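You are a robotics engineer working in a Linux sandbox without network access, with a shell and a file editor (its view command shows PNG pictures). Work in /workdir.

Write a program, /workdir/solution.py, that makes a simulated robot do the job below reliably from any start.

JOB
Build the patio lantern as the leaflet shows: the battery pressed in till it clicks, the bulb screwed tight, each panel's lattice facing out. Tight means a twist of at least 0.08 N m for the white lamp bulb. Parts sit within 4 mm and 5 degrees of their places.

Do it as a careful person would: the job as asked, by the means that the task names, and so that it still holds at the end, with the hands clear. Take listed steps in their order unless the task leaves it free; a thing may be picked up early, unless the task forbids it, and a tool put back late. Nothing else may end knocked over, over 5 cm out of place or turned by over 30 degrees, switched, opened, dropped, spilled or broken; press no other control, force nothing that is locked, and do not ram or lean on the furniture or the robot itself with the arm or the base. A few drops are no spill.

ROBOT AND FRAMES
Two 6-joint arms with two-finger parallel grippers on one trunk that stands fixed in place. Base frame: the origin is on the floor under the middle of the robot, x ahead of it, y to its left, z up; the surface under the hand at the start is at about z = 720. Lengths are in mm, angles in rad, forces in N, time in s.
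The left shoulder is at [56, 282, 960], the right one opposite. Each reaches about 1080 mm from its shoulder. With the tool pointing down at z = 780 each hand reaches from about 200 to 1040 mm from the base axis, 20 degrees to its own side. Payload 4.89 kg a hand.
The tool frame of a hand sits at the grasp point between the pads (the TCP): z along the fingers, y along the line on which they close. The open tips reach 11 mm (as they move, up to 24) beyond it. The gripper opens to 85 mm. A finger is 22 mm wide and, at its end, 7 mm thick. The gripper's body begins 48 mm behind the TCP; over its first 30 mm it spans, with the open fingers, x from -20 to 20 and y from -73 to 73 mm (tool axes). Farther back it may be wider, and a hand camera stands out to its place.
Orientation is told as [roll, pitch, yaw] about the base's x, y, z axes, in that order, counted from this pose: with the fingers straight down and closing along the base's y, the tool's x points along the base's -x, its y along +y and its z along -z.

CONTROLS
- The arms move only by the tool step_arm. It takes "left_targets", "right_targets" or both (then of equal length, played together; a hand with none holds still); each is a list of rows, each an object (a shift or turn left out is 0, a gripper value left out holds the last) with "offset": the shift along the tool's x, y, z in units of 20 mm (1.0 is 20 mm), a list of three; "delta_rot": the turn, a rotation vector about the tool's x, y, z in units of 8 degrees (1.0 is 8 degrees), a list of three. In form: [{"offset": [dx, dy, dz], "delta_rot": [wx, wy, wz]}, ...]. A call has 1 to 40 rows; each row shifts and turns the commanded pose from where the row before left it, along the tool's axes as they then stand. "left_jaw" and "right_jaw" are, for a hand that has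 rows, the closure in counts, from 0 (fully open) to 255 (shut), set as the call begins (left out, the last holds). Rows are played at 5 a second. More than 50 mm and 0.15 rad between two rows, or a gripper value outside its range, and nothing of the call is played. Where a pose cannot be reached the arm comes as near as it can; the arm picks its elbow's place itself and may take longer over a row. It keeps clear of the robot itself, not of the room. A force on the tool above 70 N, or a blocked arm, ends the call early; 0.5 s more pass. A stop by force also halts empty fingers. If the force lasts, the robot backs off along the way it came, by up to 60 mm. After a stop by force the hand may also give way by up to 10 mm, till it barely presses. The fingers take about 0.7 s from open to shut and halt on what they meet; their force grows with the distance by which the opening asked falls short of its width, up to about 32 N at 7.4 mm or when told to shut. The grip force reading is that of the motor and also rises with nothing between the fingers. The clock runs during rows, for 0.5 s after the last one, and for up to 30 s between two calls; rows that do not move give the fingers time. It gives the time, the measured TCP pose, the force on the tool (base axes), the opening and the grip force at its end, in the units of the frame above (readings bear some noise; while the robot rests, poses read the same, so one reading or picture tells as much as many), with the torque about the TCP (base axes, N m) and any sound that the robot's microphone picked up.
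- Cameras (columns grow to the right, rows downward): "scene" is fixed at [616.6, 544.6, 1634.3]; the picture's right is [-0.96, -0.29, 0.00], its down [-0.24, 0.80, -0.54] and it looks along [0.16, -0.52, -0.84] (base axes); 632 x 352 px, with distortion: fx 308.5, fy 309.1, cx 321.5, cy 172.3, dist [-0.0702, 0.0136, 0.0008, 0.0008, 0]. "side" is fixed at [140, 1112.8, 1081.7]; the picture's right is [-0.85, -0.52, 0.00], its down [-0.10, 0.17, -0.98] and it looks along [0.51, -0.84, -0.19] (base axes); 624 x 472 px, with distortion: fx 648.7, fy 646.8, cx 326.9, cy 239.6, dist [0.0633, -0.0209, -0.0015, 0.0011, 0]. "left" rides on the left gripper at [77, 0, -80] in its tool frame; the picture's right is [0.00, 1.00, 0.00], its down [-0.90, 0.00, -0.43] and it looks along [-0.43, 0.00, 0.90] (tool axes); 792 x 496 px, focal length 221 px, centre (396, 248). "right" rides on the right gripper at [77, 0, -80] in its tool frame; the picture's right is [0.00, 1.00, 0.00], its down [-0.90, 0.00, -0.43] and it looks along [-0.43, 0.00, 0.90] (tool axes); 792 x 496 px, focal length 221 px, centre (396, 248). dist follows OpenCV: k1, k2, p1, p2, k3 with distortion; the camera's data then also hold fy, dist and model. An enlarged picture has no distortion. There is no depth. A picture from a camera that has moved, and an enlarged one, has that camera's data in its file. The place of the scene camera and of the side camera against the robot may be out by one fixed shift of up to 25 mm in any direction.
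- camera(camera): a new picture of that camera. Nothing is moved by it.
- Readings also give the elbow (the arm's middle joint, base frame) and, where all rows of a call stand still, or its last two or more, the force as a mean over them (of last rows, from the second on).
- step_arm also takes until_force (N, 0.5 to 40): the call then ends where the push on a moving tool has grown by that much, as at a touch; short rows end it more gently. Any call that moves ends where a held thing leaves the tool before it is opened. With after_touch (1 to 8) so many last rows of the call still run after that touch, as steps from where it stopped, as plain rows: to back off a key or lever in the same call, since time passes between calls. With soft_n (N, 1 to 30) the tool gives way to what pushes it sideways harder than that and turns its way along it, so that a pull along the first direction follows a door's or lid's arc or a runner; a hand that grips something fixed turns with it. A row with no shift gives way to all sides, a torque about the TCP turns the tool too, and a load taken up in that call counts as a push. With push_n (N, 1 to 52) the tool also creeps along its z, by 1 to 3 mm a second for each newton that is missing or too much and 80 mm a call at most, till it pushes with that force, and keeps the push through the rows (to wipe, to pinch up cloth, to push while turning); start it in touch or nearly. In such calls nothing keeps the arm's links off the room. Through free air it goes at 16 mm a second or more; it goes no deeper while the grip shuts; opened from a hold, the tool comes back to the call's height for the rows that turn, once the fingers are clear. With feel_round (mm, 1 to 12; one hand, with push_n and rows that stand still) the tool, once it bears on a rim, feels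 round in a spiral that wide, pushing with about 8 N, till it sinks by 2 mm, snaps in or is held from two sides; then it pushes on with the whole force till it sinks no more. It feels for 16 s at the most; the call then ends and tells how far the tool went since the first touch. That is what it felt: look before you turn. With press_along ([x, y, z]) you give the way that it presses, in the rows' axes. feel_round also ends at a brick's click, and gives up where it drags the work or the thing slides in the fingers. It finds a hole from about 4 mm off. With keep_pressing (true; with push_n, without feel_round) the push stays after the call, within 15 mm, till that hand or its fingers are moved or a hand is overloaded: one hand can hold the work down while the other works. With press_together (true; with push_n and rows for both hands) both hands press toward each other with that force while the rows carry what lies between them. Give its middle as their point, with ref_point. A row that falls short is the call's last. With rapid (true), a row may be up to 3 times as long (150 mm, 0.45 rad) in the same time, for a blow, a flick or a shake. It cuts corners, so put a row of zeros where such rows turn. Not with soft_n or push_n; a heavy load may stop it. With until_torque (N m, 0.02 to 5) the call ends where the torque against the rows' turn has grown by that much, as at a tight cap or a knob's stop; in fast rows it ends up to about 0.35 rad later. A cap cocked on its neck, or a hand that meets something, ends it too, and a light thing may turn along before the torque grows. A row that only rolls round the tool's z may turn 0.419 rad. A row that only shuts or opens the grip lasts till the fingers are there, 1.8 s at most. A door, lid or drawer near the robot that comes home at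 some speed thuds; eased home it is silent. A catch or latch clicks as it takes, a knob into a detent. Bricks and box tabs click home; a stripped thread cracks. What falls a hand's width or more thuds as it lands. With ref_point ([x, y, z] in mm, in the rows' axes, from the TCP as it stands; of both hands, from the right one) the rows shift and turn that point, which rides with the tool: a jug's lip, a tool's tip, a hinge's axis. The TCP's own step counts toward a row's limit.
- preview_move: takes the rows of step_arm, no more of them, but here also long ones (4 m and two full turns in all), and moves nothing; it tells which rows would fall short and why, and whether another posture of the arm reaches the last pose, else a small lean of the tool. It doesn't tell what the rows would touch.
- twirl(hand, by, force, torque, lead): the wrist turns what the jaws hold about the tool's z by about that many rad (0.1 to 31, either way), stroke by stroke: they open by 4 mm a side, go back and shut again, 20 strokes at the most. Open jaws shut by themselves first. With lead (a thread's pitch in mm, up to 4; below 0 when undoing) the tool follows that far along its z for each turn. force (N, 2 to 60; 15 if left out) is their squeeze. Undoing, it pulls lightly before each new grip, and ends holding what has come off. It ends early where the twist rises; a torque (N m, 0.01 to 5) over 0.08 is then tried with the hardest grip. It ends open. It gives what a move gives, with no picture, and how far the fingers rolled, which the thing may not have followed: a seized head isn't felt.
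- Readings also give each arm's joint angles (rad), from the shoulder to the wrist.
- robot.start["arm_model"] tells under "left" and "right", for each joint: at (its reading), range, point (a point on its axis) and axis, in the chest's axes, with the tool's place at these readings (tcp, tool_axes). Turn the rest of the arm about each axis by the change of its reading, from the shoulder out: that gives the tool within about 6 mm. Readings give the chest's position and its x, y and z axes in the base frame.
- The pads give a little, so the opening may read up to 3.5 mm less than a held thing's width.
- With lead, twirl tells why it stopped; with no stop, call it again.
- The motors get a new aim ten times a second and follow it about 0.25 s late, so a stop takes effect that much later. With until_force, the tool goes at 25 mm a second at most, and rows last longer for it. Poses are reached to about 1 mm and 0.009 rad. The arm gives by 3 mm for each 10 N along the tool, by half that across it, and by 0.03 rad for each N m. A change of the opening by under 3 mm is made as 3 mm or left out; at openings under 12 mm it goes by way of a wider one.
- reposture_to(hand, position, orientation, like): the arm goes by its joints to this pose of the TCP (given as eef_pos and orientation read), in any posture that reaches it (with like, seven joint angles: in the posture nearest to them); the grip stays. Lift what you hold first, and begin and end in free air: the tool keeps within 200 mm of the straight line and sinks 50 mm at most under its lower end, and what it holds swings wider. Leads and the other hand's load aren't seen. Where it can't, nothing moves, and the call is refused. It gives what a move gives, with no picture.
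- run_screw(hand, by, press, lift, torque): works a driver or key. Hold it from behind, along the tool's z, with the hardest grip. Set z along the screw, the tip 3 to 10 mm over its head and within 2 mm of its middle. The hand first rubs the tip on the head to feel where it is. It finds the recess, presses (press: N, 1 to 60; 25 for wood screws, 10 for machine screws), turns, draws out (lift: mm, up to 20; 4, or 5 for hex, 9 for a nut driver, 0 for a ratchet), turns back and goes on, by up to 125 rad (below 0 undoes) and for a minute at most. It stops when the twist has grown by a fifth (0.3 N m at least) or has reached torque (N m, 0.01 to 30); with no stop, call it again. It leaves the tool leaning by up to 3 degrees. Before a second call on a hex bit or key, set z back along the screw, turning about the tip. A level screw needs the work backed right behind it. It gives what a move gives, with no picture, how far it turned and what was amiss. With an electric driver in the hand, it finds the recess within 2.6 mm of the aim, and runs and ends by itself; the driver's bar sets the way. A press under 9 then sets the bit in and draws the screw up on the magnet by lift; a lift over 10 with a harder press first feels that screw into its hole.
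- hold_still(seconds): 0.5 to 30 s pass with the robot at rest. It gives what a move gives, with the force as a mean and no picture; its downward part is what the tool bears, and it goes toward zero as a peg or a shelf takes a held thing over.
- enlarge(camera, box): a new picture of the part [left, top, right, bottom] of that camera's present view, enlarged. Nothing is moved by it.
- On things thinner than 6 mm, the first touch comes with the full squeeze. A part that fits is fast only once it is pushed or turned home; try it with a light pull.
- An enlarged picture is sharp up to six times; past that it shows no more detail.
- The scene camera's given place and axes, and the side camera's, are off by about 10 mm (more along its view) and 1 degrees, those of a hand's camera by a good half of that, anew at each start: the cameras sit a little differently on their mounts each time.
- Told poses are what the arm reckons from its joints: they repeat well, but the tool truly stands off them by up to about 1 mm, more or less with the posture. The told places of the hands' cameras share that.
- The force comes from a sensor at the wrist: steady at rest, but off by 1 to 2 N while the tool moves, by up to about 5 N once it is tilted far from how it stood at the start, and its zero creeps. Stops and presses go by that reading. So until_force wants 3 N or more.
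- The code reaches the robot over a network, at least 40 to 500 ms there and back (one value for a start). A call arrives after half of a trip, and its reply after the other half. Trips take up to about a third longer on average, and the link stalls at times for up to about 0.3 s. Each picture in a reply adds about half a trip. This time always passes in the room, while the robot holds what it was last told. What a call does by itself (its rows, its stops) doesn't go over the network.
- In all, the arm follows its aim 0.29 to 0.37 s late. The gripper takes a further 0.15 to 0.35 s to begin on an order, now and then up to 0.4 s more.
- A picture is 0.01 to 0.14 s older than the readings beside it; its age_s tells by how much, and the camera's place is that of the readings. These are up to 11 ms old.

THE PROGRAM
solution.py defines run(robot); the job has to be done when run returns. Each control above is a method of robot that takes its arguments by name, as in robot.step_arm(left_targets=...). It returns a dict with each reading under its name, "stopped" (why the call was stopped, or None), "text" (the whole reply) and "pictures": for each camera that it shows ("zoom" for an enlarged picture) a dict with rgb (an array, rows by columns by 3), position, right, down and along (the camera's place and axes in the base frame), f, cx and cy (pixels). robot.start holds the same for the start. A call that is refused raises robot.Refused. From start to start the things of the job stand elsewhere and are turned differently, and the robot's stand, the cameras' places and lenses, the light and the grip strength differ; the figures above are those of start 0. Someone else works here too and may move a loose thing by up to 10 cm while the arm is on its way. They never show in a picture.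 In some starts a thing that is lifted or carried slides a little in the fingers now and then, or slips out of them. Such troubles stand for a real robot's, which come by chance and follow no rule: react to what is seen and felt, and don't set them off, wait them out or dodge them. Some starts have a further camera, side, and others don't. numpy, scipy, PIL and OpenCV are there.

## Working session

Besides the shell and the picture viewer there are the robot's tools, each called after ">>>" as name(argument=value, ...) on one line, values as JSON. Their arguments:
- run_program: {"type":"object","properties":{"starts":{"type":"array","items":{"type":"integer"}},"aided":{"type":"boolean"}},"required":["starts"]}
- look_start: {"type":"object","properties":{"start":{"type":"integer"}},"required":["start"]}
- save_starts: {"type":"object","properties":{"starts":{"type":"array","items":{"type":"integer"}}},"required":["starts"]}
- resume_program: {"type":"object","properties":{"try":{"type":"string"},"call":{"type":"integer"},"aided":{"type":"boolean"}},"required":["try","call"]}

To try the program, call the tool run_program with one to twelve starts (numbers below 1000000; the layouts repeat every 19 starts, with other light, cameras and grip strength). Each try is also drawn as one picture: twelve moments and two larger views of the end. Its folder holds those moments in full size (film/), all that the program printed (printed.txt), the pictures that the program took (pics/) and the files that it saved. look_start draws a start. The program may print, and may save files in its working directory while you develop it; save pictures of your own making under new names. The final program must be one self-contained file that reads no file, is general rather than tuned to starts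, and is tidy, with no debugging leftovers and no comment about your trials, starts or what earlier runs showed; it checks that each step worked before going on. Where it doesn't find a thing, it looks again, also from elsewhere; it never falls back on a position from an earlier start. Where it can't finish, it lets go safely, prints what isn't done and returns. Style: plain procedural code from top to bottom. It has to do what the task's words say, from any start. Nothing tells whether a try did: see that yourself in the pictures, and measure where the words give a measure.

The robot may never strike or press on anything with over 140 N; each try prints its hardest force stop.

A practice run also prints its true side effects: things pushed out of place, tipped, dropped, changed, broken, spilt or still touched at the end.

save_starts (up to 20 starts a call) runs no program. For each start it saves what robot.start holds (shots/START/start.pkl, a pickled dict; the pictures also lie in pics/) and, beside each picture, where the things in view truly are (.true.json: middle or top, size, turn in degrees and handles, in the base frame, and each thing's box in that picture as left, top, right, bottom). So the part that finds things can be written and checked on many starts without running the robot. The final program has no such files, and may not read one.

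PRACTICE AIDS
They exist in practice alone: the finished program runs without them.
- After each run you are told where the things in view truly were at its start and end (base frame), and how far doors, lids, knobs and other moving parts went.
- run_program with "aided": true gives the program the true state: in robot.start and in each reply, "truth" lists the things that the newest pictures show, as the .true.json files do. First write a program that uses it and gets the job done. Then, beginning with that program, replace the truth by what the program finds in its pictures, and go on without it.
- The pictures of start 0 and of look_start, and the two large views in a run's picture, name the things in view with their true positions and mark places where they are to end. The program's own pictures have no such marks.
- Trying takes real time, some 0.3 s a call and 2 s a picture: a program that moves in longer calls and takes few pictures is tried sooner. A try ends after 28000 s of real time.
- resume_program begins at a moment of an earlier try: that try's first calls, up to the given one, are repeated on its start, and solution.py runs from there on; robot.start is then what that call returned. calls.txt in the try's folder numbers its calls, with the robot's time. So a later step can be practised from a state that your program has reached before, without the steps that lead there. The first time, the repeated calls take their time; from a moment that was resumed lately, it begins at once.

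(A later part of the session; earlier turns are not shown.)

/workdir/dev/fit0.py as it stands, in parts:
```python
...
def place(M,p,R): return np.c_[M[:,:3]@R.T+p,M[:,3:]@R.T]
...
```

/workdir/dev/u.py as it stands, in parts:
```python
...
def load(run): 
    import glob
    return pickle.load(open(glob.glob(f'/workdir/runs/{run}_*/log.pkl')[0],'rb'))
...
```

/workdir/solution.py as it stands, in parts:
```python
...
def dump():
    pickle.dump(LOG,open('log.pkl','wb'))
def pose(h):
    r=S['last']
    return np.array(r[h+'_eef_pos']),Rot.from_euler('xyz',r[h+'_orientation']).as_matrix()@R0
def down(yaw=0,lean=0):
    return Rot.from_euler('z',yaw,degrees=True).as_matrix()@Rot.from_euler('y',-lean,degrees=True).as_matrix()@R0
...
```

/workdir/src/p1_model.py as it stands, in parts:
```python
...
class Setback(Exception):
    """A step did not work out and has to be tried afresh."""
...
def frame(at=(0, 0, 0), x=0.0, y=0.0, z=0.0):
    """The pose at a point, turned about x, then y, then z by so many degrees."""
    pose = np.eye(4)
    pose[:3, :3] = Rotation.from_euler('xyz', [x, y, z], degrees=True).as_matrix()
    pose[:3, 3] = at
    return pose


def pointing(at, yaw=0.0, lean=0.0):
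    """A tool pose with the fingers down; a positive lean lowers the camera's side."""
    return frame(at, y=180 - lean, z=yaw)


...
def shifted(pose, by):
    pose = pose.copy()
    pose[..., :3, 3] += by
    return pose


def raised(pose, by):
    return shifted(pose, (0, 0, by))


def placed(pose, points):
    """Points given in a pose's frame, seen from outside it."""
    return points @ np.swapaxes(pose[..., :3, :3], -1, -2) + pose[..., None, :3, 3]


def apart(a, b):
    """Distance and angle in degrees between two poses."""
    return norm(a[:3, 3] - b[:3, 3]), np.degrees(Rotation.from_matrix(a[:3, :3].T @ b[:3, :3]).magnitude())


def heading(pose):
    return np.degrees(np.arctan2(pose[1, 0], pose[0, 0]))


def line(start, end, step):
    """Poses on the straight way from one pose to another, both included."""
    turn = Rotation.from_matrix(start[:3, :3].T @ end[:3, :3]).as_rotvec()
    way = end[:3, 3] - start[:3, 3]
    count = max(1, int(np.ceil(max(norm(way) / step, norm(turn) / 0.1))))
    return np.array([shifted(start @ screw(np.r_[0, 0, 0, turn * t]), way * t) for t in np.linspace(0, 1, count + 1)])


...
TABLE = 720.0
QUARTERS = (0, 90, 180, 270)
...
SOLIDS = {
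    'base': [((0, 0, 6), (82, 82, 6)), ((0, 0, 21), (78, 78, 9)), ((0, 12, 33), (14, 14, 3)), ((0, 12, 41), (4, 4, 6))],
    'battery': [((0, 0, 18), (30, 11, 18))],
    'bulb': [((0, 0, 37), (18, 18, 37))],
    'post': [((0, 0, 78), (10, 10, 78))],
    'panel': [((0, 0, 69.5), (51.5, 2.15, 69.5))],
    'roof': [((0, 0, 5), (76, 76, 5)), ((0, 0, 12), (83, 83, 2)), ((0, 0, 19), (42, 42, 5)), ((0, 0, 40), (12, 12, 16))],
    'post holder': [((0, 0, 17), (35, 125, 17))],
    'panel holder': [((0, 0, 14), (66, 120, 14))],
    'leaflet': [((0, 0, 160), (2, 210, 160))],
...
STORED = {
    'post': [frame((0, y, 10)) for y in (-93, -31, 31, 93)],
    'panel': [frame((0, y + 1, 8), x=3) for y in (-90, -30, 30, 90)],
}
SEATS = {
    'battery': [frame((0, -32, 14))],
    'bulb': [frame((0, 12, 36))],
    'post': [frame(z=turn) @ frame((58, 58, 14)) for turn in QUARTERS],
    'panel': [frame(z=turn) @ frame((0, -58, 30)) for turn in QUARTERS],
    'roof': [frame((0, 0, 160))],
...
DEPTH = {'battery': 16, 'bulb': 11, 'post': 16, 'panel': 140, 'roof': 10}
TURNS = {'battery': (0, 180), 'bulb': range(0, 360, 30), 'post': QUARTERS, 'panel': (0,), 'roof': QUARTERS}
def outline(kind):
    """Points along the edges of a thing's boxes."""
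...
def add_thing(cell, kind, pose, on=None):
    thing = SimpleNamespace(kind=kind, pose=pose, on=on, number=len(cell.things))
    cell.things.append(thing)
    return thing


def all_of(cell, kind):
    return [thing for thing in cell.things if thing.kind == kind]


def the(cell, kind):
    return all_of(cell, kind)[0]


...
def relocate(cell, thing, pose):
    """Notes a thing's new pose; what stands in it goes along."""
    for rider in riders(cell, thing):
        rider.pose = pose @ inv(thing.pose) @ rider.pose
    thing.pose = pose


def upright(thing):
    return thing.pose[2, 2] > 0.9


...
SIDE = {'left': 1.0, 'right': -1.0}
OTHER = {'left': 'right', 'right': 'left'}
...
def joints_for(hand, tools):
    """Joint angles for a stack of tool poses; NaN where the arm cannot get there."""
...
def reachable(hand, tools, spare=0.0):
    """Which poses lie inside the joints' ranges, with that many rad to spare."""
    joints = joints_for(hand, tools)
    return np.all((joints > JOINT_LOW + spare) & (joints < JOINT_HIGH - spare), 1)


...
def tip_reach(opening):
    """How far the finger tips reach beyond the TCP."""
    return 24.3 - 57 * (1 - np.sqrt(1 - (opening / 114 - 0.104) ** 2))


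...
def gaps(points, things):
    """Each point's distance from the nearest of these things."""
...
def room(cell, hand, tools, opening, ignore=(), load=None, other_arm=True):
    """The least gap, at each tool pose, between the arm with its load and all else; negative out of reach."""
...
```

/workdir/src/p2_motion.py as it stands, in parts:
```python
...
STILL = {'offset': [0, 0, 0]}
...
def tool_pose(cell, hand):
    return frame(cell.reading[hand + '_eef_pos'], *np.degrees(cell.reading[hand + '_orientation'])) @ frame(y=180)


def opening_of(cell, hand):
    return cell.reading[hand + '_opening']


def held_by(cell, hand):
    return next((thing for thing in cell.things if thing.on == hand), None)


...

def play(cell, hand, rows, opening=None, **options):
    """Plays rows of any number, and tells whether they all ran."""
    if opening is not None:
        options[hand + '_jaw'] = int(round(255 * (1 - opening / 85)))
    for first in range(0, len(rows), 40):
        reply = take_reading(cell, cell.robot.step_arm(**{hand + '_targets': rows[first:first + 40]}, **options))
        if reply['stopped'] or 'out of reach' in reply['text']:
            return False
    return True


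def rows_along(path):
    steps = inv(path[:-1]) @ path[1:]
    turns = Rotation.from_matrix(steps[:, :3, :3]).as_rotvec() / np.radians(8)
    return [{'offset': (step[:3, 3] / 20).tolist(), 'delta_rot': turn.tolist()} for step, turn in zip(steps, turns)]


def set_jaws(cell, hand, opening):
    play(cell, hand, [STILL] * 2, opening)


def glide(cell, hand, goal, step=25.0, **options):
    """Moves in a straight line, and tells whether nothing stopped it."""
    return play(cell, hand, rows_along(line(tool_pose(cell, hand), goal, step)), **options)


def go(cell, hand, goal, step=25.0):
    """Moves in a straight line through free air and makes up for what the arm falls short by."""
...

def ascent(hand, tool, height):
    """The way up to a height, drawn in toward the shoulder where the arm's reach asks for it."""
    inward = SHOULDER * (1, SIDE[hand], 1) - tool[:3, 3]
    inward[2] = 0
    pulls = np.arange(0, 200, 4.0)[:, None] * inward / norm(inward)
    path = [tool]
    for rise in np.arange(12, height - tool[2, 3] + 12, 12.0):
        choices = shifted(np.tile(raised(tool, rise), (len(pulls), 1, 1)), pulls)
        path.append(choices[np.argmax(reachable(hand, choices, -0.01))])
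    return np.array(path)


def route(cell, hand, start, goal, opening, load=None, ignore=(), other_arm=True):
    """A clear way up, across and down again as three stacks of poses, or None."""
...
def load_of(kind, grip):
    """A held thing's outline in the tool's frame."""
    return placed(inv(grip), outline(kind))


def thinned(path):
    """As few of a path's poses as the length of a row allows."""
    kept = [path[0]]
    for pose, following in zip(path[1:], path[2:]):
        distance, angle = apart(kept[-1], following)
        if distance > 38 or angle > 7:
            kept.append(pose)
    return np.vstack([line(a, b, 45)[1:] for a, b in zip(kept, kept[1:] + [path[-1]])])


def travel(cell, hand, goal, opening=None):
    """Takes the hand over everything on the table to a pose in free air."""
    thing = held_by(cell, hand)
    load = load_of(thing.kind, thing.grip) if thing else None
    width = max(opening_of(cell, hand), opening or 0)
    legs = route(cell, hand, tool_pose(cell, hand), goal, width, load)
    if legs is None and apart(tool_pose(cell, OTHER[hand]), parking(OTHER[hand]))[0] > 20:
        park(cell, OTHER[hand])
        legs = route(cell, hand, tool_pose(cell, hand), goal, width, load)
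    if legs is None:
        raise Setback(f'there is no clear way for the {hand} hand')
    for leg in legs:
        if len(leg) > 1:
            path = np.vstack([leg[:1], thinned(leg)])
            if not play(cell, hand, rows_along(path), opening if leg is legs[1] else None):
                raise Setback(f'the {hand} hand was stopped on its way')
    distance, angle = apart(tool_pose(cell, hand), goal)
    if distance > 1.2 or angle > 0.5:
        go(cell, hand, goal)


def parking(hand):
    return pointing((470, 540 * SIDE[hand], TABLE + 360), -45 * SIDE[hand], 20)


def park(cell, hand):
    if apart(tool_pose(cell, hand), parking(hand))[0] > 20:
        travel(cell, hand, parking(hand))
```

```bash
cd /workdir && cat > src/p4_steps.py <<'E'

# ---------------------------------------------------------------- taking and leaving things

def make_grip(pose, width, cost, spare=20):
    """A tool pose in the thing's frame, the thing's width there and the opening to come with."""
    return SimpleNamespace(pose=pose, width=width, cost=cost, opening=min(width + spare, 84))


def by_the_tips(at, yaw, lean, width):
    """The tool pose whose finger tips, shut on that width, reach down to a point."""
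    return pointing(np.add(at, (0, 0, 11 * abs(np.sin(np.radians(lean))))), yaw, lean) @ frame((0, 0, -tip_reach(width)))


def top_grips(kind):
    """Ways to take an upright thing from above."""
    if kind == 'base':
        return [make_grip(by_the_tips((0, 12, 30.5), yaw, lean, 40), 40, abs(lean), 18)
                for yaw in range(0, 360, 15) for lean in (0, 8, 16, 24)]
    height, width, yaws, leans = {
        'battery': (44, 22, (0, 180), (0, 10, -10)),
        'bulb': (59, 36, range(0, 360, 30), (0,)),
        'post': (146, 20, QUARTERS, (0, 10, -10, 20, -20, 30, -30)),
        'panel': (134, 4.3, (0, 180), (0, 8, -8, 16, -16, 24, -24)),
        'roof': (58, 24, QUARTERS, (0, 10, -10, 20, -20))}[kind]
    return [make_grip(pointing((0, 0, height), yaw, lean), width, abs(lean), 24) for yaw in yaws for lean in leans]


def side_grips(thing, leans, flips):
    """Ways to take a lying thing; a positive lean without a flip points the fingers toward its foot."""
    middle, half = SOLIDS[thing.kind][0]
    axis = thing.pose[:3, 2]
    across = np.array([-axis[1], axis[0], 0]) @ thing.pose[:3, :3]
    width = 2 * half[np.argmax(abs(across))]
    at = placed(thing.pose, np.array([middle], float))[0]
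    at[2] = max(TABLE + 2.5, at[2] - 15)
    yaw = np.degrees(np.arctan2(axis[1], axis[0])) + 180
    return [make_grip(inv(thing.pose) @ by_the_tips(at, yaw + flip, lean, width), width, abs(lean - leans[0]), 24)
            for lean in leans for flip in flips]


def lifted(thing, tool, by):
    """The tool's pose drawn back the way that the thing comes off its place."""
    return shifted(tool, by * (thing.pose[:3, 2] if upright(thing) else np.array([0, 0, 1.0])))


def strain(hand, tools):
    """A cost that grows toward the stretched arm and toward the ends of the wrist's roll."""
    joints = joints_for(hand, tools)
    return 60 * np.maximum(0.55 - joints[:, 2], 0) + 1.5 * joints[:, 5] ** 2


def landings(cell, hand, thing, grip, goal):
    """The cost of each of a goal's poses for a thing held like this; infinite where it cannot be done."""
    tools = goal.poses @ grip.pose
    ignore = (thing, goal.on)
    fine = room(cell, hand, tools, grip.opening, ignore, other_arm=False) > 6
    fine &= reachable(hand, tools) & reachable(hand, raised(tools, goal.hover + 10))
    return np.where(fine, goal.costs + strain(hand, raised(tools, goal.hover)), np.inf)


def plan_move(cell, thing, grips, goal):
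    """The hand and grip with which a thing is best taken to a goal, or None."""
    choices = []
    for hand in SIDE:
        tools = thing.pose @ np.array([grip.pose for grip in grips])
        above = lifted(thing, tools, 50)
        gap = room(cell, hand, tools, grips[0].opening, (thing,), other_arm=False)
        gap = np.minimum(gap, room(cell, hand, above, grips[0].opening, (thing,), other_arm=False))
        for i in np.flatnonzero((gap > 4) & reachable(hand, tools) & reachable(hand, above)):
            costs = landings(cell, hand, thing, grips[i], goal)
            cost = grips[i].cost + strain(hand, above[i:i + 1])[0] + max(20 - gap[i], 0) + costs.min()
            choices.append((cost + 4 * (hand != cell.hand), hand, i, above[i], goal.poses[costs.argmin()]))
    for cost, hand, i, above, target in sorted(choices, key=lambda choice: choice[0])[:12]:
        grip = grips[i]
        end = raised(target @ grip.pose, goal.hover)
        if np.isfinite(cost) and route(cell, hand, above, end, grip.width, load_of(thing.kind, grip.pose), (thing,), False):
            return hand, grip
    return None


def take_hand(cell, hand):
    """Makes this the working hand and gets the other out of its way."""
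    cell.hand = hand
    park(cell, OTHER[hand])


def reach_for(cell, hand, thing, grip):
    """Brings the open hand over a thing and sees that the thing is still there."""
    take_hand(cell, hand)
    expected = thing.pose
    travel(cell, hand, lifted(thing, thing.pose @ grip.pose, 50), grip.opening)
    look_at(cell, hand, thing)
    distance, angle = apart(expected, thing.pose)
    if distance > 12 or angle > 8:
        raise Setback(f'the {thing.kind} is not where it was')
    go(cell, hand, lifted(thing, thing.pose @ grip.pose, 35))


def close_on(cell, hand, thing, grip):
    set_jaws(cell, hand, 0)
    if abs(opening_of(cell, hand) - grip.width + 0.5) > 2.5:
        raise Setback(f'the fingers missed the {thing.kind}')
    thing.on, thing.grip = hand, inv(thing.pose) @ tool_pose(cell, hand)


def pick_up(cell, hand, thing, grip):
    reach_for(cell, hand, thing, grip)
    glide(cell, hand, thing.pose @ grip.pose, 5, until_force=8)
    if apart(tool_pose(cell, hand), thing.pose @ grip.pose)[0] > 3:
        raise Setback(f'the fingers met something on the way to the {thing.kind}')
    close_on(cell, hand, thing, grip)
    go(cell, hand, lifted(thing, tool_pose(cell, hand), 50), 10)


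def carry(cell, hand, thing, goal):
    """Takes a held thing to just above the best of a goal's poses and returns that one's index."""
    grip = make_grip(thing.grip, opening_of(cell, hand), 0)
    costs = landings(cell, hand, thing, grip, goal)
    for i in np.argsort(costs)[:8]:
        end = raised(goal.poses[i] @ thing.grip, goal.hover)
        if np.isfinite(costs[i]) and route(cell, hand, tool_pose(cell, hand), end, grip.width, load_of(thing.kind, thing.grip)):
            travel(cell, hand, end)
            return i
    raise Setback(f'there is no clear way for the {thing.kind}')


def let_go(cell, hand, on=None):
    """Opens the hand and draws it up clear of what it held."""
    thing = held_by(cell, hand)
    if thing:
        thing.on = on
    set_jaws(cell, hand, min(opening_of(cell, hand) + 22, 85))
    go(cell, hand, raised(tool_pose(cell, hand), 45), 12)


def free_spots(cell, thing, radius):
    """Places on the table with room for a thing of that radius, and what speaks against each."""
    x, y = np.meshgrid(np.arange(460, 900, 30.0), np.arange(-540, 541, 30.0))
    spots = np.c_[x.ravel(), y.ravel(), np.full(x.size, TABLE + 5)]
    others = [other for other in cell.things if other is not thing and other.on not in ('lost', *SIDE)]
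    gap = gaps(spots, others + cell.reserved) - radius
    edge = np.array([cv2.pointPolygonTest(cell.table, (x, y), True) for x, y, _ in spots]) - radius
    costs = 0.25 * np.maximum(100 - gap, 0) + 0.25 * np.maximum(60 - edge, 0) + 0.02 * norm(spots - thing.pose[:3, 3], axis=1)
    costs += 0.05 * np.maximum(norm(spots[:, :2] - (0, 0), axis=1) - 700, 0)
    order = [i for i in np.argsort(costs) if gap[i] > 25 and edge[i] > 15][:120]
    return spots[order] - (0, 0, 5), costs[order]


def table_goal(cell, thing, attitude, radius):
    """The free places on the table for a thing in that attitude, turned any way."""
    spots, costs = free_spots(cell, thing, radius)
    turns = np.array([frame(z=yaw) @ attitude for yaw in range(0, 360, 30)])
    poses = shifted(np.tile(turns, (len(spots), 1, 1)), np.repeat(spots, len(turns), 0))
    return SimpleNamespace(poses=poses, costs=np.repeat(costs, len(turns)), hover=25, on=None)


def attitude_of(thing):
    """A thing's pose as it rests, counted from the point on the table under its middle."""
    middle = placed(thing.pose, np.array([SOLIDS[thing.kind][0][0]], float))[0]
    return shifted(thing.pose, (-middle[0], -middle[1], -TABLE))


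def set_down(cell, hand, thing, goal):
    target = goal.poses[carry(cell, hand, thing, goal)]
    look_at_load(cell, hand, thing, None)
    go(cell, hand, raised(target, 8) @ thing.grip, 6)
    glide(cell, hand, raised(target, -6) @ thing.grip, 1.5, until_force=4)
    rested = shifted(target, (*(thing.pose[:2, 3] - target[:2, 3]), 0))
    let_go(cell, hand)
    relocate(cell, thing, rested)
    look_at(cell, hand, thing)


def transfer(cell, thing, grips, goal):
    """Moves a thing to a place on the table, and tells whether there was a way to do it."""
    plan = plan_move(cell, thing, grips, goal) if len(goal.poses) else None
    if plan:
        hand, grip = plan
        pick_up(cell, hand, thing, grip)
        set_down(cell, hand, thing, goal)
    return bool(plan)


def stand_up(cell, thing):
    """Stands a lying thing on its foot, fetching it first where the hand has no room to lean."""
    for _ in range(2):
        grips = side_grips(thing, (30, 22), (0,))
        if transfer(cell, thing, grips, table_goal(cell, thing, frame((0, 0, TABLE)), 35)):
            break
        goal = table_goal(cell, thing, attitude_of(thing), 45)
        tools = goal.poses @ grips[0].pose
        gap = np.max([room(cell, hand, tools, grips[0].opening, (thing,), other_arm=False) for hand in SIDE], 0)
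        goal.costs = np.where(gap > 15, goal.costs, np.inf)
        if not transfer(cell, thing, side_grips(thing, (0, 10, -10, 20, -20, 30, -30), (0, 180)), goal):
            break
    if not upright(thing):
        raise Setback(f'the {thing.kind} could not be stood up')


# ---------------------------------------------------------------- the base

def workable(cell, site):
    """Whether the hands get at every seat of a base that stands at this pose."""
    for kind in ('panel', 'post', 'roof', 'bulb', 'battery'):
        grips = np.array([grip.pose for grip in top_grips(kind) if grip.cost <= 20])
        seats = site @ np.array(SEATS[kind])[:, None] @ np.array([frame(z=turn) for turn in TURNS[kind]])
        tools = seats[:, :, None] @ grips
        sources = [thing for thing in all_of(cell, kind) if thing.on is not None]
        fine = np.zeros((len(seats), max(len(sources), 1)), bool)
        for hand in SIDE:
            ends = [reachable(hand, raised(tools, rise).reshape(-1, 4, 4), 0.04) for rise in (0, DEPTH[kind] + 25)]
            places = (ends[0] & ends[1]).reshape(tools.shape[:3]).any(1)
            picks = np.array([reachable(hand, lifted(thing, thing.pose @ grips, 50), 0.02) for thing in sources]
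                             or [np.ones(len(grips), bool)])
            fine |= (places[:, None] & picks).any(-1)
        if not fine.all():
            return False
    return True


def choose_site(cell, base):
    """The nearest pose for the base with room round it and every seat in reach."""
    fixed = [thing for thing in cell.things if thing.kind in ('post holder', 'panel holder', 'leaflet')]
    rim = outline('base')[:64]
    ranked = []
    for dx in np.arange(-300, 61, 15.0):
        for dy in np.arange(-180, 181, 15.0):
            for turn in (0, 12, -12, 24, -24):
                site = shifted(base.pose @ frame(z=turn), (dx, dy, 0))
                crowding = gaps(placed(site, rim), [the(cell, 'roof')]).min() < 25
                ranked.append((np.hypot(dx, dy) + 2 * abs(turn) + 60 * crowding, site))
    for _, site in sorted(ranked, key=lambda entry: entry[0]):
        corners = placed(site, rim)
        if gaps(corners, fixed).min() < 40 or not workable(cell, site):
            continue
        if min(cv2.pointPolygonTest(cell.table, (x, y), True) for x, y, _ in corners) < 15:
            continue
        if gaps(placed(line(base.pose, site, 15), rim), fixed).min() > min(8, gaps(placed(base.pose, rim), fixed).min() - 2):
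            return site
    raise Setback('there is no place for the base from which the lantern can be built')


def drag_base(cell, base, site):
    """Slides the base over the table by its lamp holder."""
    way = line(base.pose, site, 15)
    choices = []
    for hand in SIDE:
        for grip in top_grips('base'):
            tools = np.vstack([way @ grip.pose, raised(way[[0, -1]] @ grip.pose, 50)])
            if reachable(hand, tools).all() and np.ptp(joints_for(hand, tools)[:, 5]) < 3:
                gap = room(cell, hand, tools, grip.opening, (base,), other_arm=False).min()
                pull = abs(tools[0, :3, 1] @ (site - base.pose)[:3, 3]) / max(apart(site, base.pose)[0], 1)
                if gap > 8:
                    choices.append((grip.cost + strain(hand, tools).max() + max(25 - gap, 0) - 5 * pull, hand, grip))
    if not choices:
        raise Setback('the base cannot be taken hold of')
    _, hand, grip = min(choices, key=lambda choice: choice[0])
    reach_for(cell, hand, base, grip)
    go(cell, hand, raised(base.pose @ grip.pose, 8), 8)
    glide(cell, hand, raised(base.pose @ grip.pose, -8), 2, until_force=5)
    if abs(tool_pose(cell, hand)[2, 3] - (base.pose @ grip.pose)[2, 3] + 3) > 4:
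        raise Setback('the fingers met something on the way to the base')
    go(cell, hand, base.pose @ grip.pose, 4)
    close_on(cell, hand, base, grip)
    arrived = glide(cell, hand, raised(site @ base.grip, 1), 10)
    let_go(cell, hand)
    relocate(cell, base, frame((*base.pose[:2, 3], TABLE), z=heading(base.pose)))
    look_at(cell, hand, base)
    if not arrived or apart(base.pose, site)[0] > 12 or not workable(cell, base.pose):
        raise Setback('the base did not come along all the way')


def place_base(cell):
    """Brings the base to where the lantern can be built, after clearing its way."""
    base = the(cell, 'base')
    site = choose_site(cell, base)
    way = line(base.pose, site, 30)
    cell.reserved = [SimpleNamespace(kind='base', pose=pose) for pose in way]
    for kind in ('roof', 'battery', 'bulb'):
        thing = the(cell, kind)
        if thing.on is None and gaps(placed(thing.pose, outline(kind)), cell.reserved[1:]).min() < min(
                20, gaps(placed(thing.pose, outline(kind)), [base]).min() - 2) and not np.allclose(site, base.pose):
            if not upright(thing):
                stand_up(cell, thing)
            elif not transfer(cell, thing, top_grips(kind), table_goal(cell, thing, attitude_of(thing), 118 if kind == 'roof' else 35)):
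                raise Setback(f'the {kind} cannot be moved out of the way')
    cell.reserved = []
    if not np.allclose(site, base.pose):
        drag_base(cell, base, site)


# ---------------------------------------------------------------- fitting the parts

def seat_goal(cell, kind, seat):
    base = the(cell, 'base')
    poses = np.array([base.pose @ seat @ frame(z=turn) for turn in TURNS[kind]])
    return SimpleNamespace(poses=poses, costs=np.zeros(len(poses)), hover=DEPTH[kind] + 10, on=base)


def line_up(cell, hand, thing, seat):
    """Holds a part square over its seat, going by the pictures."""
    base = the(cell, 'base')
    for _ in range(4):
        look_at_load(cell, hand, thing, base)
        wanted = raised(base.pose @ seat, DEPTH[thing.kind] + 10)
        distance, angle = apart(thing.pose, wanted)
        if distance > 25:
            travel(cell, hand, wanted @ thing.grip)
        elif distance > 0.5 or angle > 0.3:
            go(cell, hand, wanted @ thing.grip, 6)
        if distance < 2 and angle < 1:
            return
    raise Setback(f'the {thing.kind} could not be lined up')


def standing_proud(cell, thing, seat):
    """How far a part still has to go down."""
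    return thing.pose[2, 3] - (the(cell, 'base').pose @ seat)[2, 3]


def lower_in(cell, hand, thing, seat, short):
    """Lowers a part to within so much of its seat, feeling round if it lands on the rim."""
    target = raised(the(cell, 'base').pose @ seat, -3)
    entry = DEPTH[thing.kind]
    glide(cell, hand, raised(target, max(entry - 8, 0)) @ thing.grip, 2, until_force=5)
    if standing_proud(cell, thing, seat) > entry - 3:
        play(cell, hand, [STILL] * 2, push_n=8, feel_round=4)
        if standing_proud(cell, thing, seat) > entry - 3:
            go(cell, hand, raised(tool_pose(cell, hand), 14), 5)
            return False
    if standing_proud(cell, thing, seat) > short:
        glide(cell, hand, raised(tool_pose(cell, hand), -3 - standing_proud(cell, thing, seat)), 5, until_force=10)
    return standing_proud(cell, thing, seat) < short + 1


def press_battery(cell, hand):
    for force in (22, 32, 42):
        play(cell, hand, [STILL] * 4, push_n=force)
        if 'heard' in cell.reading['text']:
            return
    raise Setback('the battery did not click')


def screw_bulb(cell, hand):
    play(cell, hand, [{'delta_rot': [0, 0, 1.5]}] * 10, push_n=6, until_torque=0.15)
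    thing = held_by(cell, hand)
    thing.on = the(cell, 'base')
    for _ in range(3):
        reply = take_reading(cell, cell.robot.twirl(hand=hand, by=25, lead=1.75, torque=0.15))
        if 'rose to the torque' in reply['text']:
            return
    raise Setback('the bulb did not come tight')


def install(cell, thing, seat):
    """Takes one part from wherever it is and fits it."""
    base = the(cell, 'base')
    if not upright(thing):
        stand_up(cell, thing)
    goal = seat_goal(cell, thing.kind, seat)
    plan = plan_move(cell, thing, top_grips(thing.kind), goal)
    if plan is None:
        raise Setback(f'no hand can take the {thing.kind} to its seat')
    hand, grip = plan
    pick_up(cell, hand, thing, grip)
    goal = seat_goal(cell, thing.kind, seat)
    if thing.kind == 'bulb':
        goal.costs = 30 * abs(joints_for(hand, goal.poses @ thing.grip)[:, 5] - 1.2 * SIDE[hand])
    seat = inv(base.pose) @ goal.poses[carry(cell, hand, thing, goal)]
    for _ in range(3):
        line_up(cell, hand, thing, seat)
        if lower_in(cell, hand, thing, seat, {'battery': 8, 'bulb': 6}.get(thing.kind, 1)):
            break
    else:
        raise Setback(f'the {thing.kind} does not go in')
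    if thing.kind == 'battery':
        press_battery(cell, hand)
    elif thing.kind == 'bulb':
        screw_bulb(cell, hand)
    let_go(cell, hand, base)
    thing.pose = base.pose @ seat


def run(robot):
    cell = SimpleNamespace(robot=robot, reading=robot.start, things=[], reserved=[], hand=None)
    survey(cell)
    steps = [lambda: place_base(cell)]
    for kind in SEATS:
        for k in range(len(SEATS[kind])):
            steps.append(lambda kind=kind: install_next(cell, kind))
    for step in steps:
        for attempt in range(3):
            try:
                step()
                break
            except Setback as trouble:
                print('SETBACK', trouble)
                if held_by(cell, cell.hand):
                    return
                let_go(cell, cell.hand)
        else:
            return
    for hand in SIDE:
        park(cell, hand)


def install_next(cell, kind):
    base = the(cell, 'base')
    done = [thing for thing in all_of(cell, kind) if thing.on is base]
    seats = [seat for seat in SEATS[kind] if all(apart(base.pose @ seat, thing.pose)[0] > 20 for thing in done)]
    seat = max(seats, key=lambda seat: (base.pose @ seat)[0, 3])
    thing = min((thing for thing in all_of(cell, kind) if thing.on is not base), key=lambda thing: abs(thing.pose[1, 3]))
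    install(cell, thing, seat)
E
cat > dev/aid.py <<'E'

# ======== dev: truth-based perception
NAMES={'base':'lantern base','battery':'green battery pack','bulb':'white lamp bulb','post':'grooved post','panel':'lattice panel','roof':'lantern roof','post holder':'post holder','panel holder':'panel holder','leaflet':'leaflet'}
HALF={'base':23.5,'battery':18,'bulb':37,'post':78,'panel':69.5,'roof':28,'post holder':17,'panel holder':14}
def true_pose(kind,t):
    c=np.array(t['centre'],float)
    if kind=='leaflet': return frame((c[0]-96,c[1],TABLE),y=35,z=t['yaw']+90)
    if t['tilt']>60:
        d=t['yaw']+(-90 if kind=='battery' else 90)
        return frame(c,x=90,z=d+90)@frame((0,0,-HALF[kind]))
    return frame((c[0],c[1],t['foot_top_z'][0]),z=t['yaw'])
def truths(cell,cams):
    out=[]
    for c in cams: out+=cell.robot.camera(camera=c).get('truth',[])
    return out
def survey(cell):
    cell.table=np.array([[500,-600],[1200,-600],[1200,600],[500,600]],np.float32)
    for h in SIDE: travel(cell,h,pointing((600,200*SIDE[h],1200),0,8))
    T=truths(cell,['left','right','scene'])
    for kind in ('base','battery','bulb','roof','post holder','panel holder','leaflet'):
        t=[t for t in T if t['name']==NAMES[kind]]
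        if not t: print('no',kind); continue
        th=add_thing(cell,kind,true_pose(kind,t[0]))
        if kind=='leaflet':
            e=t[0]['centre'][0]-560; cell.table[[0,3],0]=e
        if 'holder' in kind:
            for s in STORED[kind.split()[0]]: add_thing(cell,kind.split()[0],th.pose@s,th)
def look_at(cell,hand,thing):
    if thing.on is not None and 'holder' in thing.on.kind: thing=thing.on
    T=[t for t in truths(cell,[hand]) if t['name']==NAMES[thing.kind]] or [t for t in truths(cell,['scene']) if t['name']==NAMES[thing.kind]]
    if not T: print('unseen',thing.kind); return
    P=true_pose(thing.kind,T[0])
    if upright(thing) and T[0]['tilt']<10:
        if thing.kind=='bulb': P=frame(P[:3,3],z=heading(thing.pose))
        elif thing.kind in TURNS: P=min((P@frame(z=a) for a in TURNS[thing.kind]),key=lambda Q:apart(Q,thing.pose)[1])
    d=apart(P,thing.pose)
    if d[0]>3 or d[1]>3: print('  t=%.0f moved'%cell.reading['time_s'],thing.kind,np.round(d,1))
    relocate(cell,thing,P)
def look_at_load(cell,hand,thing,target):
    if target: look_at(cell,hand,target)
E
cat > dev/log.py <<'E'

# ======== dev: logging wrapper
import pickle, traceback
np.set_printoptions(precision=1,suppress=True,linewidth=170)
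NAMES={'base':'lantern base','battery':'green battery pack','bulb':'white lamp bulb','post':'grooved post','panel':'lattice panel','roof':'lantern roof','post holder':'post holder','panel holder':'panel holder','leaflet':'leaflet'}
HALF={'base':23.5,'battery':18,'bulb':37,'post':78,'panel':69.5,'roof':28,'post holder':17,'panel holder':14}
_LOG=[]; _TXT=open('trace.txt','w'); _CELL=[None]
def _say(*a): print(*a,file=_TXT,flush=True)
class _Spy:
    def __init__(s,r): s.r=r; s.start=r.start; s.Refused=r.Refused; s.n=0
    def __getattr__(s,name):
        f=getattr(s.r,name)
        def g(**kw):
            r=f(**kw); s.n+=1
            import inspect
            st='/'.join(x.function for x in inspect.stack(0)[1:9][::-1] if x.function not in('play','g','<lambda>','run','<module>','_run'))
            ex=[l for l in r['text'].split('\n') if l and not l.startswith(('left_','right_','chest','time_s','left joints','right joints','truth'))]
            if 'time_s' in r and name not in('camera','enlarge'):
                h=kw.get('hand') or ('left' if 'left_targets' in kw else 'right')
                opts={k:v for k,v in kw.items() if 'targets' not in k}
                e=''
                c=_CELL[0]
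                if c and r.get('truth'):
                    th=held_by(c,h)
                    if th:
                        T=frame(r[h+'_eef_pos'],*np.degrees(r[h+'_orientation']))@frame(y=180); P=T@inv(th.grip); m=(P@[0,0,HALF[th.kind],1])[:3]
                        tt=sorted([t for t in r['truth'] if t['name']==NAMES[th.kind]],key=lambda t:norm(t['centre']-m))
                        if tt: e=f"HELD {th.kind} d={T[:3,:3].T@(tt[0]['centre']-m)} tilt={tt[0]['tilt']}/{np.degrees(np.arccos(min(P[2,2],1))):.0f}"
                _say(s.n,f"t={r['time_s']:.0f}",h[0],st,len(kw.get(h+'_targets',[])),opts or '',np.array(r[h+'_eef_pos']),'F',np.array(r[h+'_force']),'o',r[h+'_opening'],e,ex or '')
            else: _say(s.n,st,name,kw)
            return r
        return g
_run=run; _take=take_reading
def take_reading(cell,reply):
    _CELL[0]=cell; return _take(cell,reply)
_print=print
def print(*a,**k):
    _print(*a,**k)
    if 'file' not in k: _print('>>>',*a,file=_TXT,flush=True)
def run(robot):
    try: _run(_Spy(robot))
    finally:
        if _LOG: pickle.dump(_LOG,open('log.pkl','wb'))
E
cat src/p1_model.py src/p2_motion.py src/p4_steps.py dev/aid.py dev/log.py > solution.py; python3 -c "import ast;ast.parse(open('solution.py').read())"
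```

```text
(no output)
```

>>> run_program(starts=[0], aided=true)

```text
start 0: the program ran to its end; ended at 45 s after 29 calls; force stops 0; side effects: none; picture: runs/009_start0/film.png
truly, at the start (base frame, mm): lantern base middle [859.0, 39.0, 743.0], turned -154.0 degrees; grooved post middle [924.0, -146.0, 808.0], turned -98.0 degrees; grooved post middle [915.0, -208.0, 808.0], turned -98.0 degrees; grooved post middle [906.0, -269.0, 808.0], turned -98.0 degrees; grooved post middle [897.0, -330.0, 808.0], turned -98.0 degrees; lattice panel middle [929.0, 429.0, 797.0], turned -21.0 degrees; lattice panel middle [908.0, 373.0, 797.0], turned -21.0 degrees; lattice panel middle [886.0, 316.0, 797.0], turned -21.0 degrees; lattice panel middle [865.0, 260.0, 797.0], turned -21.0 degrees; lantern roof middle [689.0, -293.0, 748.0], turned 5.0 degrees; green battery pack middle [652.0, 397.0, 731.0], turned 61.0 degrees; white lamp bulb middle [627.0, 47.0, 738.0], turned -59.0 degrees; post holder middle [910.0, -238.0, 737.0], turned -8.0 degrees; panel holder middle [898.0, 348.0, 734.0], turned -21.0 degrees
truly, at the end (base frame, mm): lantern base middle [845.0, 52.0, 743.0], turned -155.0 degrees; grooved post middle [924.0, -146.0, 808.0], turned -98.0 degrees; grooved post middle [915.0, -208.0, 808.0], turned -98.0 degrees; grooved post middle [906.0, -269.0, 808.0], turned -98.0 degrees; grooved post middle [897.0, -330.0, 808.0], turned -98.0 degrees; lattice panel middle [929.0, 429.0, 797.0], turned -21.0 degrees; lattice panel middle [908.0, 373.0, 797.0], turned -21.0 degrees; lattice panel middle [886.0, 316.0, 797.0], turned -21.0 degrees; lattice panel middle [865.0, 260.0, 797.0], turned -21.0 degrees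; lantern roof middle [689.0, -293.0, 748.0], turned 5.0 degrees; green battery pack middle [661.0, 396.0, 731.0], turned 67.0 degrees; white lamp bulb middle [627.0, 47.0, 738.0], turned -59.0 degrees; panel holder middle [898.0, 348.0, 734.0], turned -21.0 degrees
no post holder
no panel holder
no leaflet
SETBACK the left hand was stopped on its way
```

```bash
cd /workdir && cut -c1-260 runs/009_start0/trace.txt; python3 - <<'E'
import pickle
L=pickle.load(open('runs/007_start14/log.pkl','rb'))
for t,r in L[:3]+L[-2:]: print(t,[x['name'] for x in r.get('truth',[])])
E
```

```text
1 t=2 l _run_module_as_main/_run_code/survey/travel 6  [ 599.8  200.1 1199.6] F [0.5 0.7 0.2] o 85.1  
2 t=4 r _run_module_as_main/_run_code/survey/travel 6  [ 599.7 -199.8 1200.3] F [-0.2 -0.8 -0.4] o 85.1  
3 _run_module_as_main/_run_code/survey/truths camera {'camera': 'left'}
4 _run_module_as_main/_run_code/survey/truths camera {'camera': 'right'}
5 _run_module_as_main/_run_code/survey/truths camera {'camera': 'scene'}
>>> no post holder
>>> no panel holder
>>> no leaflet
6 t=8 r place_base/drag_base/reach_for/take_hand/park/travel 12  [ 470.  -539.6 1079.4] F [ 2.1  1.1 -1.7] o 85.1  
7 t=12 l place_base/drag_base/reach_for/travel 13 {'left_jaw': 81} [856.9  32.5 942.3] F [ 0.4  1.1 -0.3] o 58.4  
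8 t=13 l place_base/drag_base/reach_for/travel 4  [864.   29.2 822.3] F [0.2 0.5 0.3] o 58.4  
9 t=14 l place_base/drag_base/reach_for/travel/go/glide 1  [864.1  28.  823.6] F [0.3 1.  0. ] o 58.4  
10 place_base/drag_base/reach_for/look_at/truths camera {'camera': 'left'}
11 t=15 l place_base/drag_base/reach_for/go/glide 1  [865.1  28.4 808.4] F [0.5 0.6 0.6] o 58.4  
12 t=17 l place_base/drag_base/go/glide 4  [863.8  28.2 780.3] F [-0.2  1.   0.3] o 58.4  
13 t=19 l place_base/drag_base/glide 8 {'until_force': 5} [864.5  28.3 768.9] F [-0.9  0.9  4.8] o 58.9  
14 t=20 l place_base/drag_base/go/glide 2  [864.8  28.1 769.8] F [-0.2  0.7  0.8] o 58.4  
15 t=21 l place_base/drag_base/go/glide 1  [863.8  27.8 772.9] F [ 0.9  0.9 -0.3] o 58.4  
16 t=23 l place_base/drag_base/close_on/set_jaws 2 {'left_jaw': 255} [863.6  28.3 772.9] F [0.3 0.3 0.6] o 40.0  
17 t=24 l place_base/drag_base/glide 3  [849.2  40.3 772.8] F [ 5.4 -6.4  0.4] o 40.0 HELD base d=[-1.2 -0.4  0.3] tilt=0/0 
18 t=26 l place_base/drag_base/let_go/set_jaws 2 {'left_jaw': 69} [849.   40.5 772.8] F [-0.2  0.7  0.2] o 62.3  
19 t=28 l place_base/drag_base/let_go/go/glide 4  [849.3  42.9 818.6] F [-0.9  1.2 -0.1] o 62.3  
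20 t=29 l place_base/drag_base/let_go/go/glide 1  [848.6  40.6 818.1] F [-0.5  1.   0. ] o 62.3  
21 place_base/drag_base/look_at/truths camera {'camera': 'left'}
22 t=30 l install_next/install/stand_up/transfer/pick_up/reach_for/travel 4  [848.3  41.5 937.2] F [ 0.2  0.7 -0.7] o 62.3  
23 t=36 l install_next/install/stand_up/transfer/pick_up/reach_for/travel 24 {'left_jaw': 3} [658.8 392.6 937.8] F [0.6 0.3 0.2] o 84.4  
24 t=38 l install_next/install/stand_up/transfer/pick_up/reach_for/travel 4  [659.3 392.6 794.1] F [-0.6  0.5  1. ] o 84.4  
25 install_next/install/stand_up/transfer/pick_up/reach_for/look_at/truths camera {'camera': 'left'}
26 t=39 l install/stand_up/transfer/pick_up/reach_for/go/glide 1  [659.7 391.6 779.3] F [-0.5 -0.3  1.6] o 84.4  
27 t=41 l install_next/install/stand_up/transfer/pick_up/glide 7 {'until_force': 8} [660.  392.2 744. ] F [-0.1  1.   1.2] o 84.4  
28 t=43 l install_next/install/stand_up/transfer/pick_up/close_on/set_jaws 2 {'left_jaw': 255} [660.1 392.5 744.3] F [ 0.6 -0.1  0.7] o 60.0  
29 t=45 l install_next/install/stand_up/transfer/pick_up/go/glide 5  [659.9 392.6 794.2] F [ 0.6  0.4 -0.1] o 36.3 HELD battery d=[32.4 -3.7 38.9] tilt=90/90 ['stopped in row 5 (left hand): the held thing left the tool; the commanded pose is now the measured o
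>>> SETBACK the left hand was stopped on its way
start ['lantern base', 'grooved post', 'grooved post', 'grooved post', 'grooved post', 'lattice panel', 'lattice panel', 'lattice panel', 'lattice panel', 'lantern roof', 'green battery pack', 'white lamp bulb', 'panel holder', 'post holder', 'leaflet']
move ['lantern base', 'grooved post', 'grooved post', 'grooved post', 'grooved post', 'lattice panel', 'lattice panel', 'lattice panel', 'lattice panel', 'lantern roof', 'green battery pack', 'white lamp bulb', 'panel holder', 'leaflet', 'post holder']
move ['lantern base', 'grooved post', 'grooved post', 'grooved post', 'grooved post', 'lattice panel', 'lattice panel', 'lattice panel', 'lattice panel', 'lantern roof', 'green battery pack', 'white lamp bulb', 'panel holder', 'leaflet', 'post holder']
move ['lantern base', 'grooved post', 'grooved post', 'grooved post', 'grooved post', 'lattice panel', 'lattice panel', 'lattice panel', 'lattice panel', 'lantern roof', 'green battery pack', 'white lamp bulb', 'panel holder', 'leaflet', 'post holder']
shot ['lantern base', 'grooved post', 'grooved post', 'grooved post', 'grooved post', 'lattice panel', 'lattice panel', 'lattice panel', 'lattice panel', 'lantern roof', 'green battery pack', 'white lamp bulb', 'panel holder', 'leaflet', 'post holder']
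```

```bash
cd /workdir && tail -2 runs/009_start0/trace.txt | cut -c200-; python3 - <<'E'
import pickle
for s in (0,2):
  L=pickle.load(open(f'runs/008_start{s}/log.pkl','rb'))
  for t,r in L: print(t,sorted(set(x['name'] for x in r.get('truth',[]))))
E
tail -5 runs/009_start0/calls.txt | cut -c1-200
```

```text
thing left the tool; the commanded pose is now the measured one']

start ['green battery pack', 'grooved post', 'lantern base', 'lantern roof', 'lattice panel', 'panel holder', 'post holder', 'white lamp bulb']
swing ['green battery pack', 'grooved post', 'lantern base', 'lantern roof', 'lattice panel', 'post holder', 'white lamp bulb']
swing ['green battery pack', 'grooved post', 'lantern base', 'lantern roof', 'lattice panel', 'white lamp bulb']
survey_left ['green battery pack', 'grooved post', 'lantern base', 'lantern roof', 'lattice panel', 'white lamp bulb']
survey_right ['green battery pack', 'grooved post', 'lantern base', 'lantern roof', 'lattice panel', 'white lamp bulb']
wide_left ['green battery pack', 'grooved post', 'lantern base', 'lantern roof', 'lattice panel', 'white lamp bulb']
wide_right ['green battery pack', 'grooved post', 'lantern base', 'lantern roof', 'lattice panel', 'white lamp bulb']
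shot ['green battery pack', 'grooved post', 'lantern base', 'lantern roof', 'lattice panel', 'white lamp bulb']
start ['green battery pack', 'grooved post', 'lantern base', 'lantern roof', 'lattice panel', 'panel holder', 'white lamp bulb']
swing ['green battery pack', 'grooved post', 'lantern base', 'lantern roof', 'lattice panel', 'white lamp bulb']
swing ['green battery pack', 'grooved post', 'lantern base', 'lantern roof', 'lattice panel', 'white lamp bulb']
survey_left ['green battery pack', 'grooved post', 'lantern base', 'lantern roof', 'lattice panel', 'white lamp bulb']
survey_right ['green battery pack', 'grooved post', 'lantern base', 'lantern roof', 'lattice panel', 'white lamp bulb']
wide_left ['green battery pack', 'grooved post', 'lantern base', 'lantern roof', 'lattice panel', 'white lamp bulb']
wide_right ['green battery pack', 'grooved post', 'lantern base', 'lantern roof', 'lattice panel', 'white lamp bulb']
shot ['green battery pack', 'grooved post', 'lantern base', 'lantern roof', 'lattice panel', 'white lamp bulb']
25 37.7 s camera
26 38.7 s step_arm
27 40.8 s step_arm
28 43.1 s step_arm
29 44.8 s step_arm
```

View /workdir/runs/009_start0/film.png

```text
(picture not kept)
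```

```bash
cd /workdir && python3 - <<'E'
import re
s=open('src/p2_motion.py').read()
a=s.index('def play('); b=s.index('def ascent(')
s=s[:a]+'''def rebase(cell, hand):
    """Counts further moves from where the hand is measured to be."""
    cell.aim[hand] = tool_pose(cell, hand)


def play(cell, hand, rows, opening=None, **options):
    """Plays rows of any number, and tells whether they all ran."""
    if opening is not None:
        options[hand + '_jaw'] = int(round(255 * (1 - opening / 85)))
    for first in range(0, len(rows), 40):
        reply = take_reading(cell, cell.robot.step_arm(**{hand + '_targets': rows[first:first + 40]}, **options))
        cut_short = bool(reply['stopped']) or 'out of reach' in reply['text']
        if cut_short or 'push_n' in options:
            rebase(cell, hand)
        thing = held_by(cell, hand)
        if thing and ('left the tool' in reply['text'] or opening_of(cell, hand) < thing.width - 2.5):
            thing.on = 'lost'
            raise Setback(f'the {thing.kind} slipped out of the fingers')
        if cut_short:
            return False
    return True


def follow(cell, hand, path, opening=None, **options):
    """Moves along poses that begin at the hand's present aim, and tells whether nothing stopped it."""
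    steps = inv(path[:-1]) @ path[1:]
    turns = Rotation.from_matrix(steps[:, :3, :3]).as_rotvec() / np.radians(8)
    rows = [{'offset': (step[:3, 3] / 20).tolist(), 'delta_rot': turn.tolist()} for step, turn in zip(steps, turns)]
    cell.aim[hand] = path[-1]
    return play(cell, hand, rows, opening, **options)


def set_jaws(cell, hand, opening):
    play(cell, hand, [STILL] * 2, opening)


def glide(cell, hand, goal, step=25.0, **options):
    return follow(cell, hand, line(cell.aim[hand], goal, step), **options)


def settle(cell, hand):
    """Makes up for what the hand, in free air, stands off its aim."""
    goal = cell.aim[hand]
    for _ in range(2):
        distance, angle = apart(tool_pose(cell, hand), goal)
        if distance > 1.5 or angle > 0.5:
            rebase(cell, hand)
            glide(cell, hand, goal, 10)


def go(cell, hand, goal, step=25.0):
    """Moves in a straight line through free air."""
    if not glide(cell, hand, goal, step):
        raise Setback(f'the {hand} hand was stopped on its way')
    settle(cell, hand)


'''+s[b:]
a=s.index('    legs = route(cell, hand, tool_pose(cell, hand), goal, width, load)\n    if legs is None and'); b=s.index('def parking(')
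s=s[:a]+'''    legs = route(cell, hand, cell.aim[hand], goal, width, load)
    if legs is None and apart(tool_pose(cell, OTHER[hand]), parking(OTHER[hand]))[0] > 20:
        park(cell, OTHER[hand])
        legs = route(cell, hand, cell.aim[hand], goal, width, load)
    if legs is None:
        raise Setback(f'there is no clear way for the {hand} hand')
    for leg in legs:
        if len(leg) > 1 and not follow(cell, hand, thinned(leg), opening if leg is legs[1] else None):
            raise Setback(f'the {hand} hand was stopped on its way')
    settle(cell, hand)


'''+s[b:]
s=s.replace("return np.vstack([line(a, b, 45)[1:] for a, b in zip(kept, kept[1:] + [path[-1]])])","return np.vstack([path[:1]] + [line(a, b, 45)[1:] for a, b in zip(kept, kept[1:] + [path[-1]])])")
open('src/p2_motion.py','w').write(s)
s=open('src/p4_steps.py').read()
s=s.replace("thing.on, thing.grip = hand, inv(thing.pose) @ tool_pose(cell, hand)","thing.on, thing.width, thing.grip = hand, opening_of(cell, hand), inv(thing.pose) @ tool_pose(cell, hand)")
s=s.replace("cell = SimpleNamespace(robot=robot, reading=robot.start, things=[], reserved=[], hand=None)","cell = SimpleNamespace(robot=robot, reading=robot.start, things=[], reserved=[], hand=None, aim={})\n    for hand in SIDE:\n        rebase(cell, hand)")
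s=s.replace("""lead=1.75, torque=0.15))
""","""lead=1.75, torque=0.15))
        rebase(cell, hand)
""")
s=s.replace("""                if held_by(cell, cell.hand):
                    return
                let_go(cell, cell.hand)
""","""                if held_by(cell, cell.hand):
                    return
                let_go(cell, cell.hand)
                for thing in cell.things:
                    if thing.on == 'lost':
                        thing.on = None
                        if not refind(cell, thing):
                            return
""").replace("for attempt in range(3):","for attempt in range(5):")
s=s.replace("go(cell, hand, lifted(thing, tool_pose(cell, hand), 50), 10)","go(cell, hand, lifted(thing, cell.aim[hand], 50), 10)")
open('src/p4_steps.py','w').write(s)
s=open('dev/aid.py').read()
a=s.index("    for kind in ('base','battery','bulb','roof','post holder'"); b=s.index('def look_at(')
s=s[:a]+'''    for kind in ('base','battery','bulb','roof'):
        add_thing(cell,kind,true_pose(kind,[t for t in T if t['name']==NAMES[kind]][0]))
    for kind in STORED:
        ts={tuple(t['centre']):t for t in T if t['name']==NAMES[kind]}.values(); assert len(ts)==4
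        c=np.mean([t['centre'] for t in ts],0); y=list(ts)[0]['yaw']+(90 if kind=='post' else 0)
        th=add_thing(cell,kind+' holder',frame((c[0],c[1],TABLE),z=y)@frame((0,2.6 if kind=='panel' else 0,0)))
        for s in STORED[kind]: add_thing(cell,kind,th.pose@s,th)
    x=max(placed(t.pose,outline(t.kind))[:,0].max() for t in cell.things)
    near=min(placed(t.pose,outline(t.kind))[:,0].min() for t in cell.things)
    add_thing(cell,'leaflet',frame((x+20,50,TABLE),y=35)); cell.table[[0,3],0]=min(near-10,x-440)
def refind(cell,thing):
    T=[t for t in truths(cell,[cell.hand,OTHER[cell.hand],'scene']) if t['name']==NAMES[thing.kind]]
    others=[placed(o.pose,np.array([[0,0,HALF[o.kind]]]))[0] for o in all_of(cell,thing.kind) if o is not thing]
    T=[t for t in T if all(norm(t['centre']-o)>10 for o in others)]
    print('  refind',T[:1])
    if not T: return False
    t=T[0]
    if 5<t['tilt']<85 or (thing.kind in('panel','roof') and t['tilt']>5): return False
    thing.pose=true_pose(thing.kind,t); return True
'''+s[b:]
s=s.replace("""    if thing.on is not None and 'holder' in thing.on.kind: thing=thing.on
""","""    if thing.kind in STORED:
        m=placed(thing.pose,np.array([[0,0,HALF[thing.kind]]]))[0]
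        T=sorted([t for t in truths(cell,[hand]) if t['name']==NAMES[thing.kind]],key=lambda t:norm(t['centre']-m)); d=T[0]['centre']-m
        if norm(d)>3: print('  moved',thing.kind,d)
        thing.pose=shifted(thing.pose,(d[0],d[1],0)); return
""")
open('dev/aid.py','w').write(s)
s=open('dev/log.py').read()
s=s.replace("'<module>','_run')","'<module>','_run','_run_module_as_main','_run_code','install_next','follow')").replace("st='/'.join(x.function for x in inspect.stack(0)[1:9][::-1] if x.function not in","st='/'.join([x.function for x in inspect.stack(0)[1:12][::-1] if x.function not in").replace("'install_next','follow'))","'install_next','follow')][-3:])")
open('dev/log.py','w').write(s)
E
cat src/p1_model.py src/p2_motion.py src/p4_steps.py dev/aid.py dev/log.py > solution.py; python3 -c "import ast;ast.parse(open('solution.py').read())"
```

```text
(no output)
```

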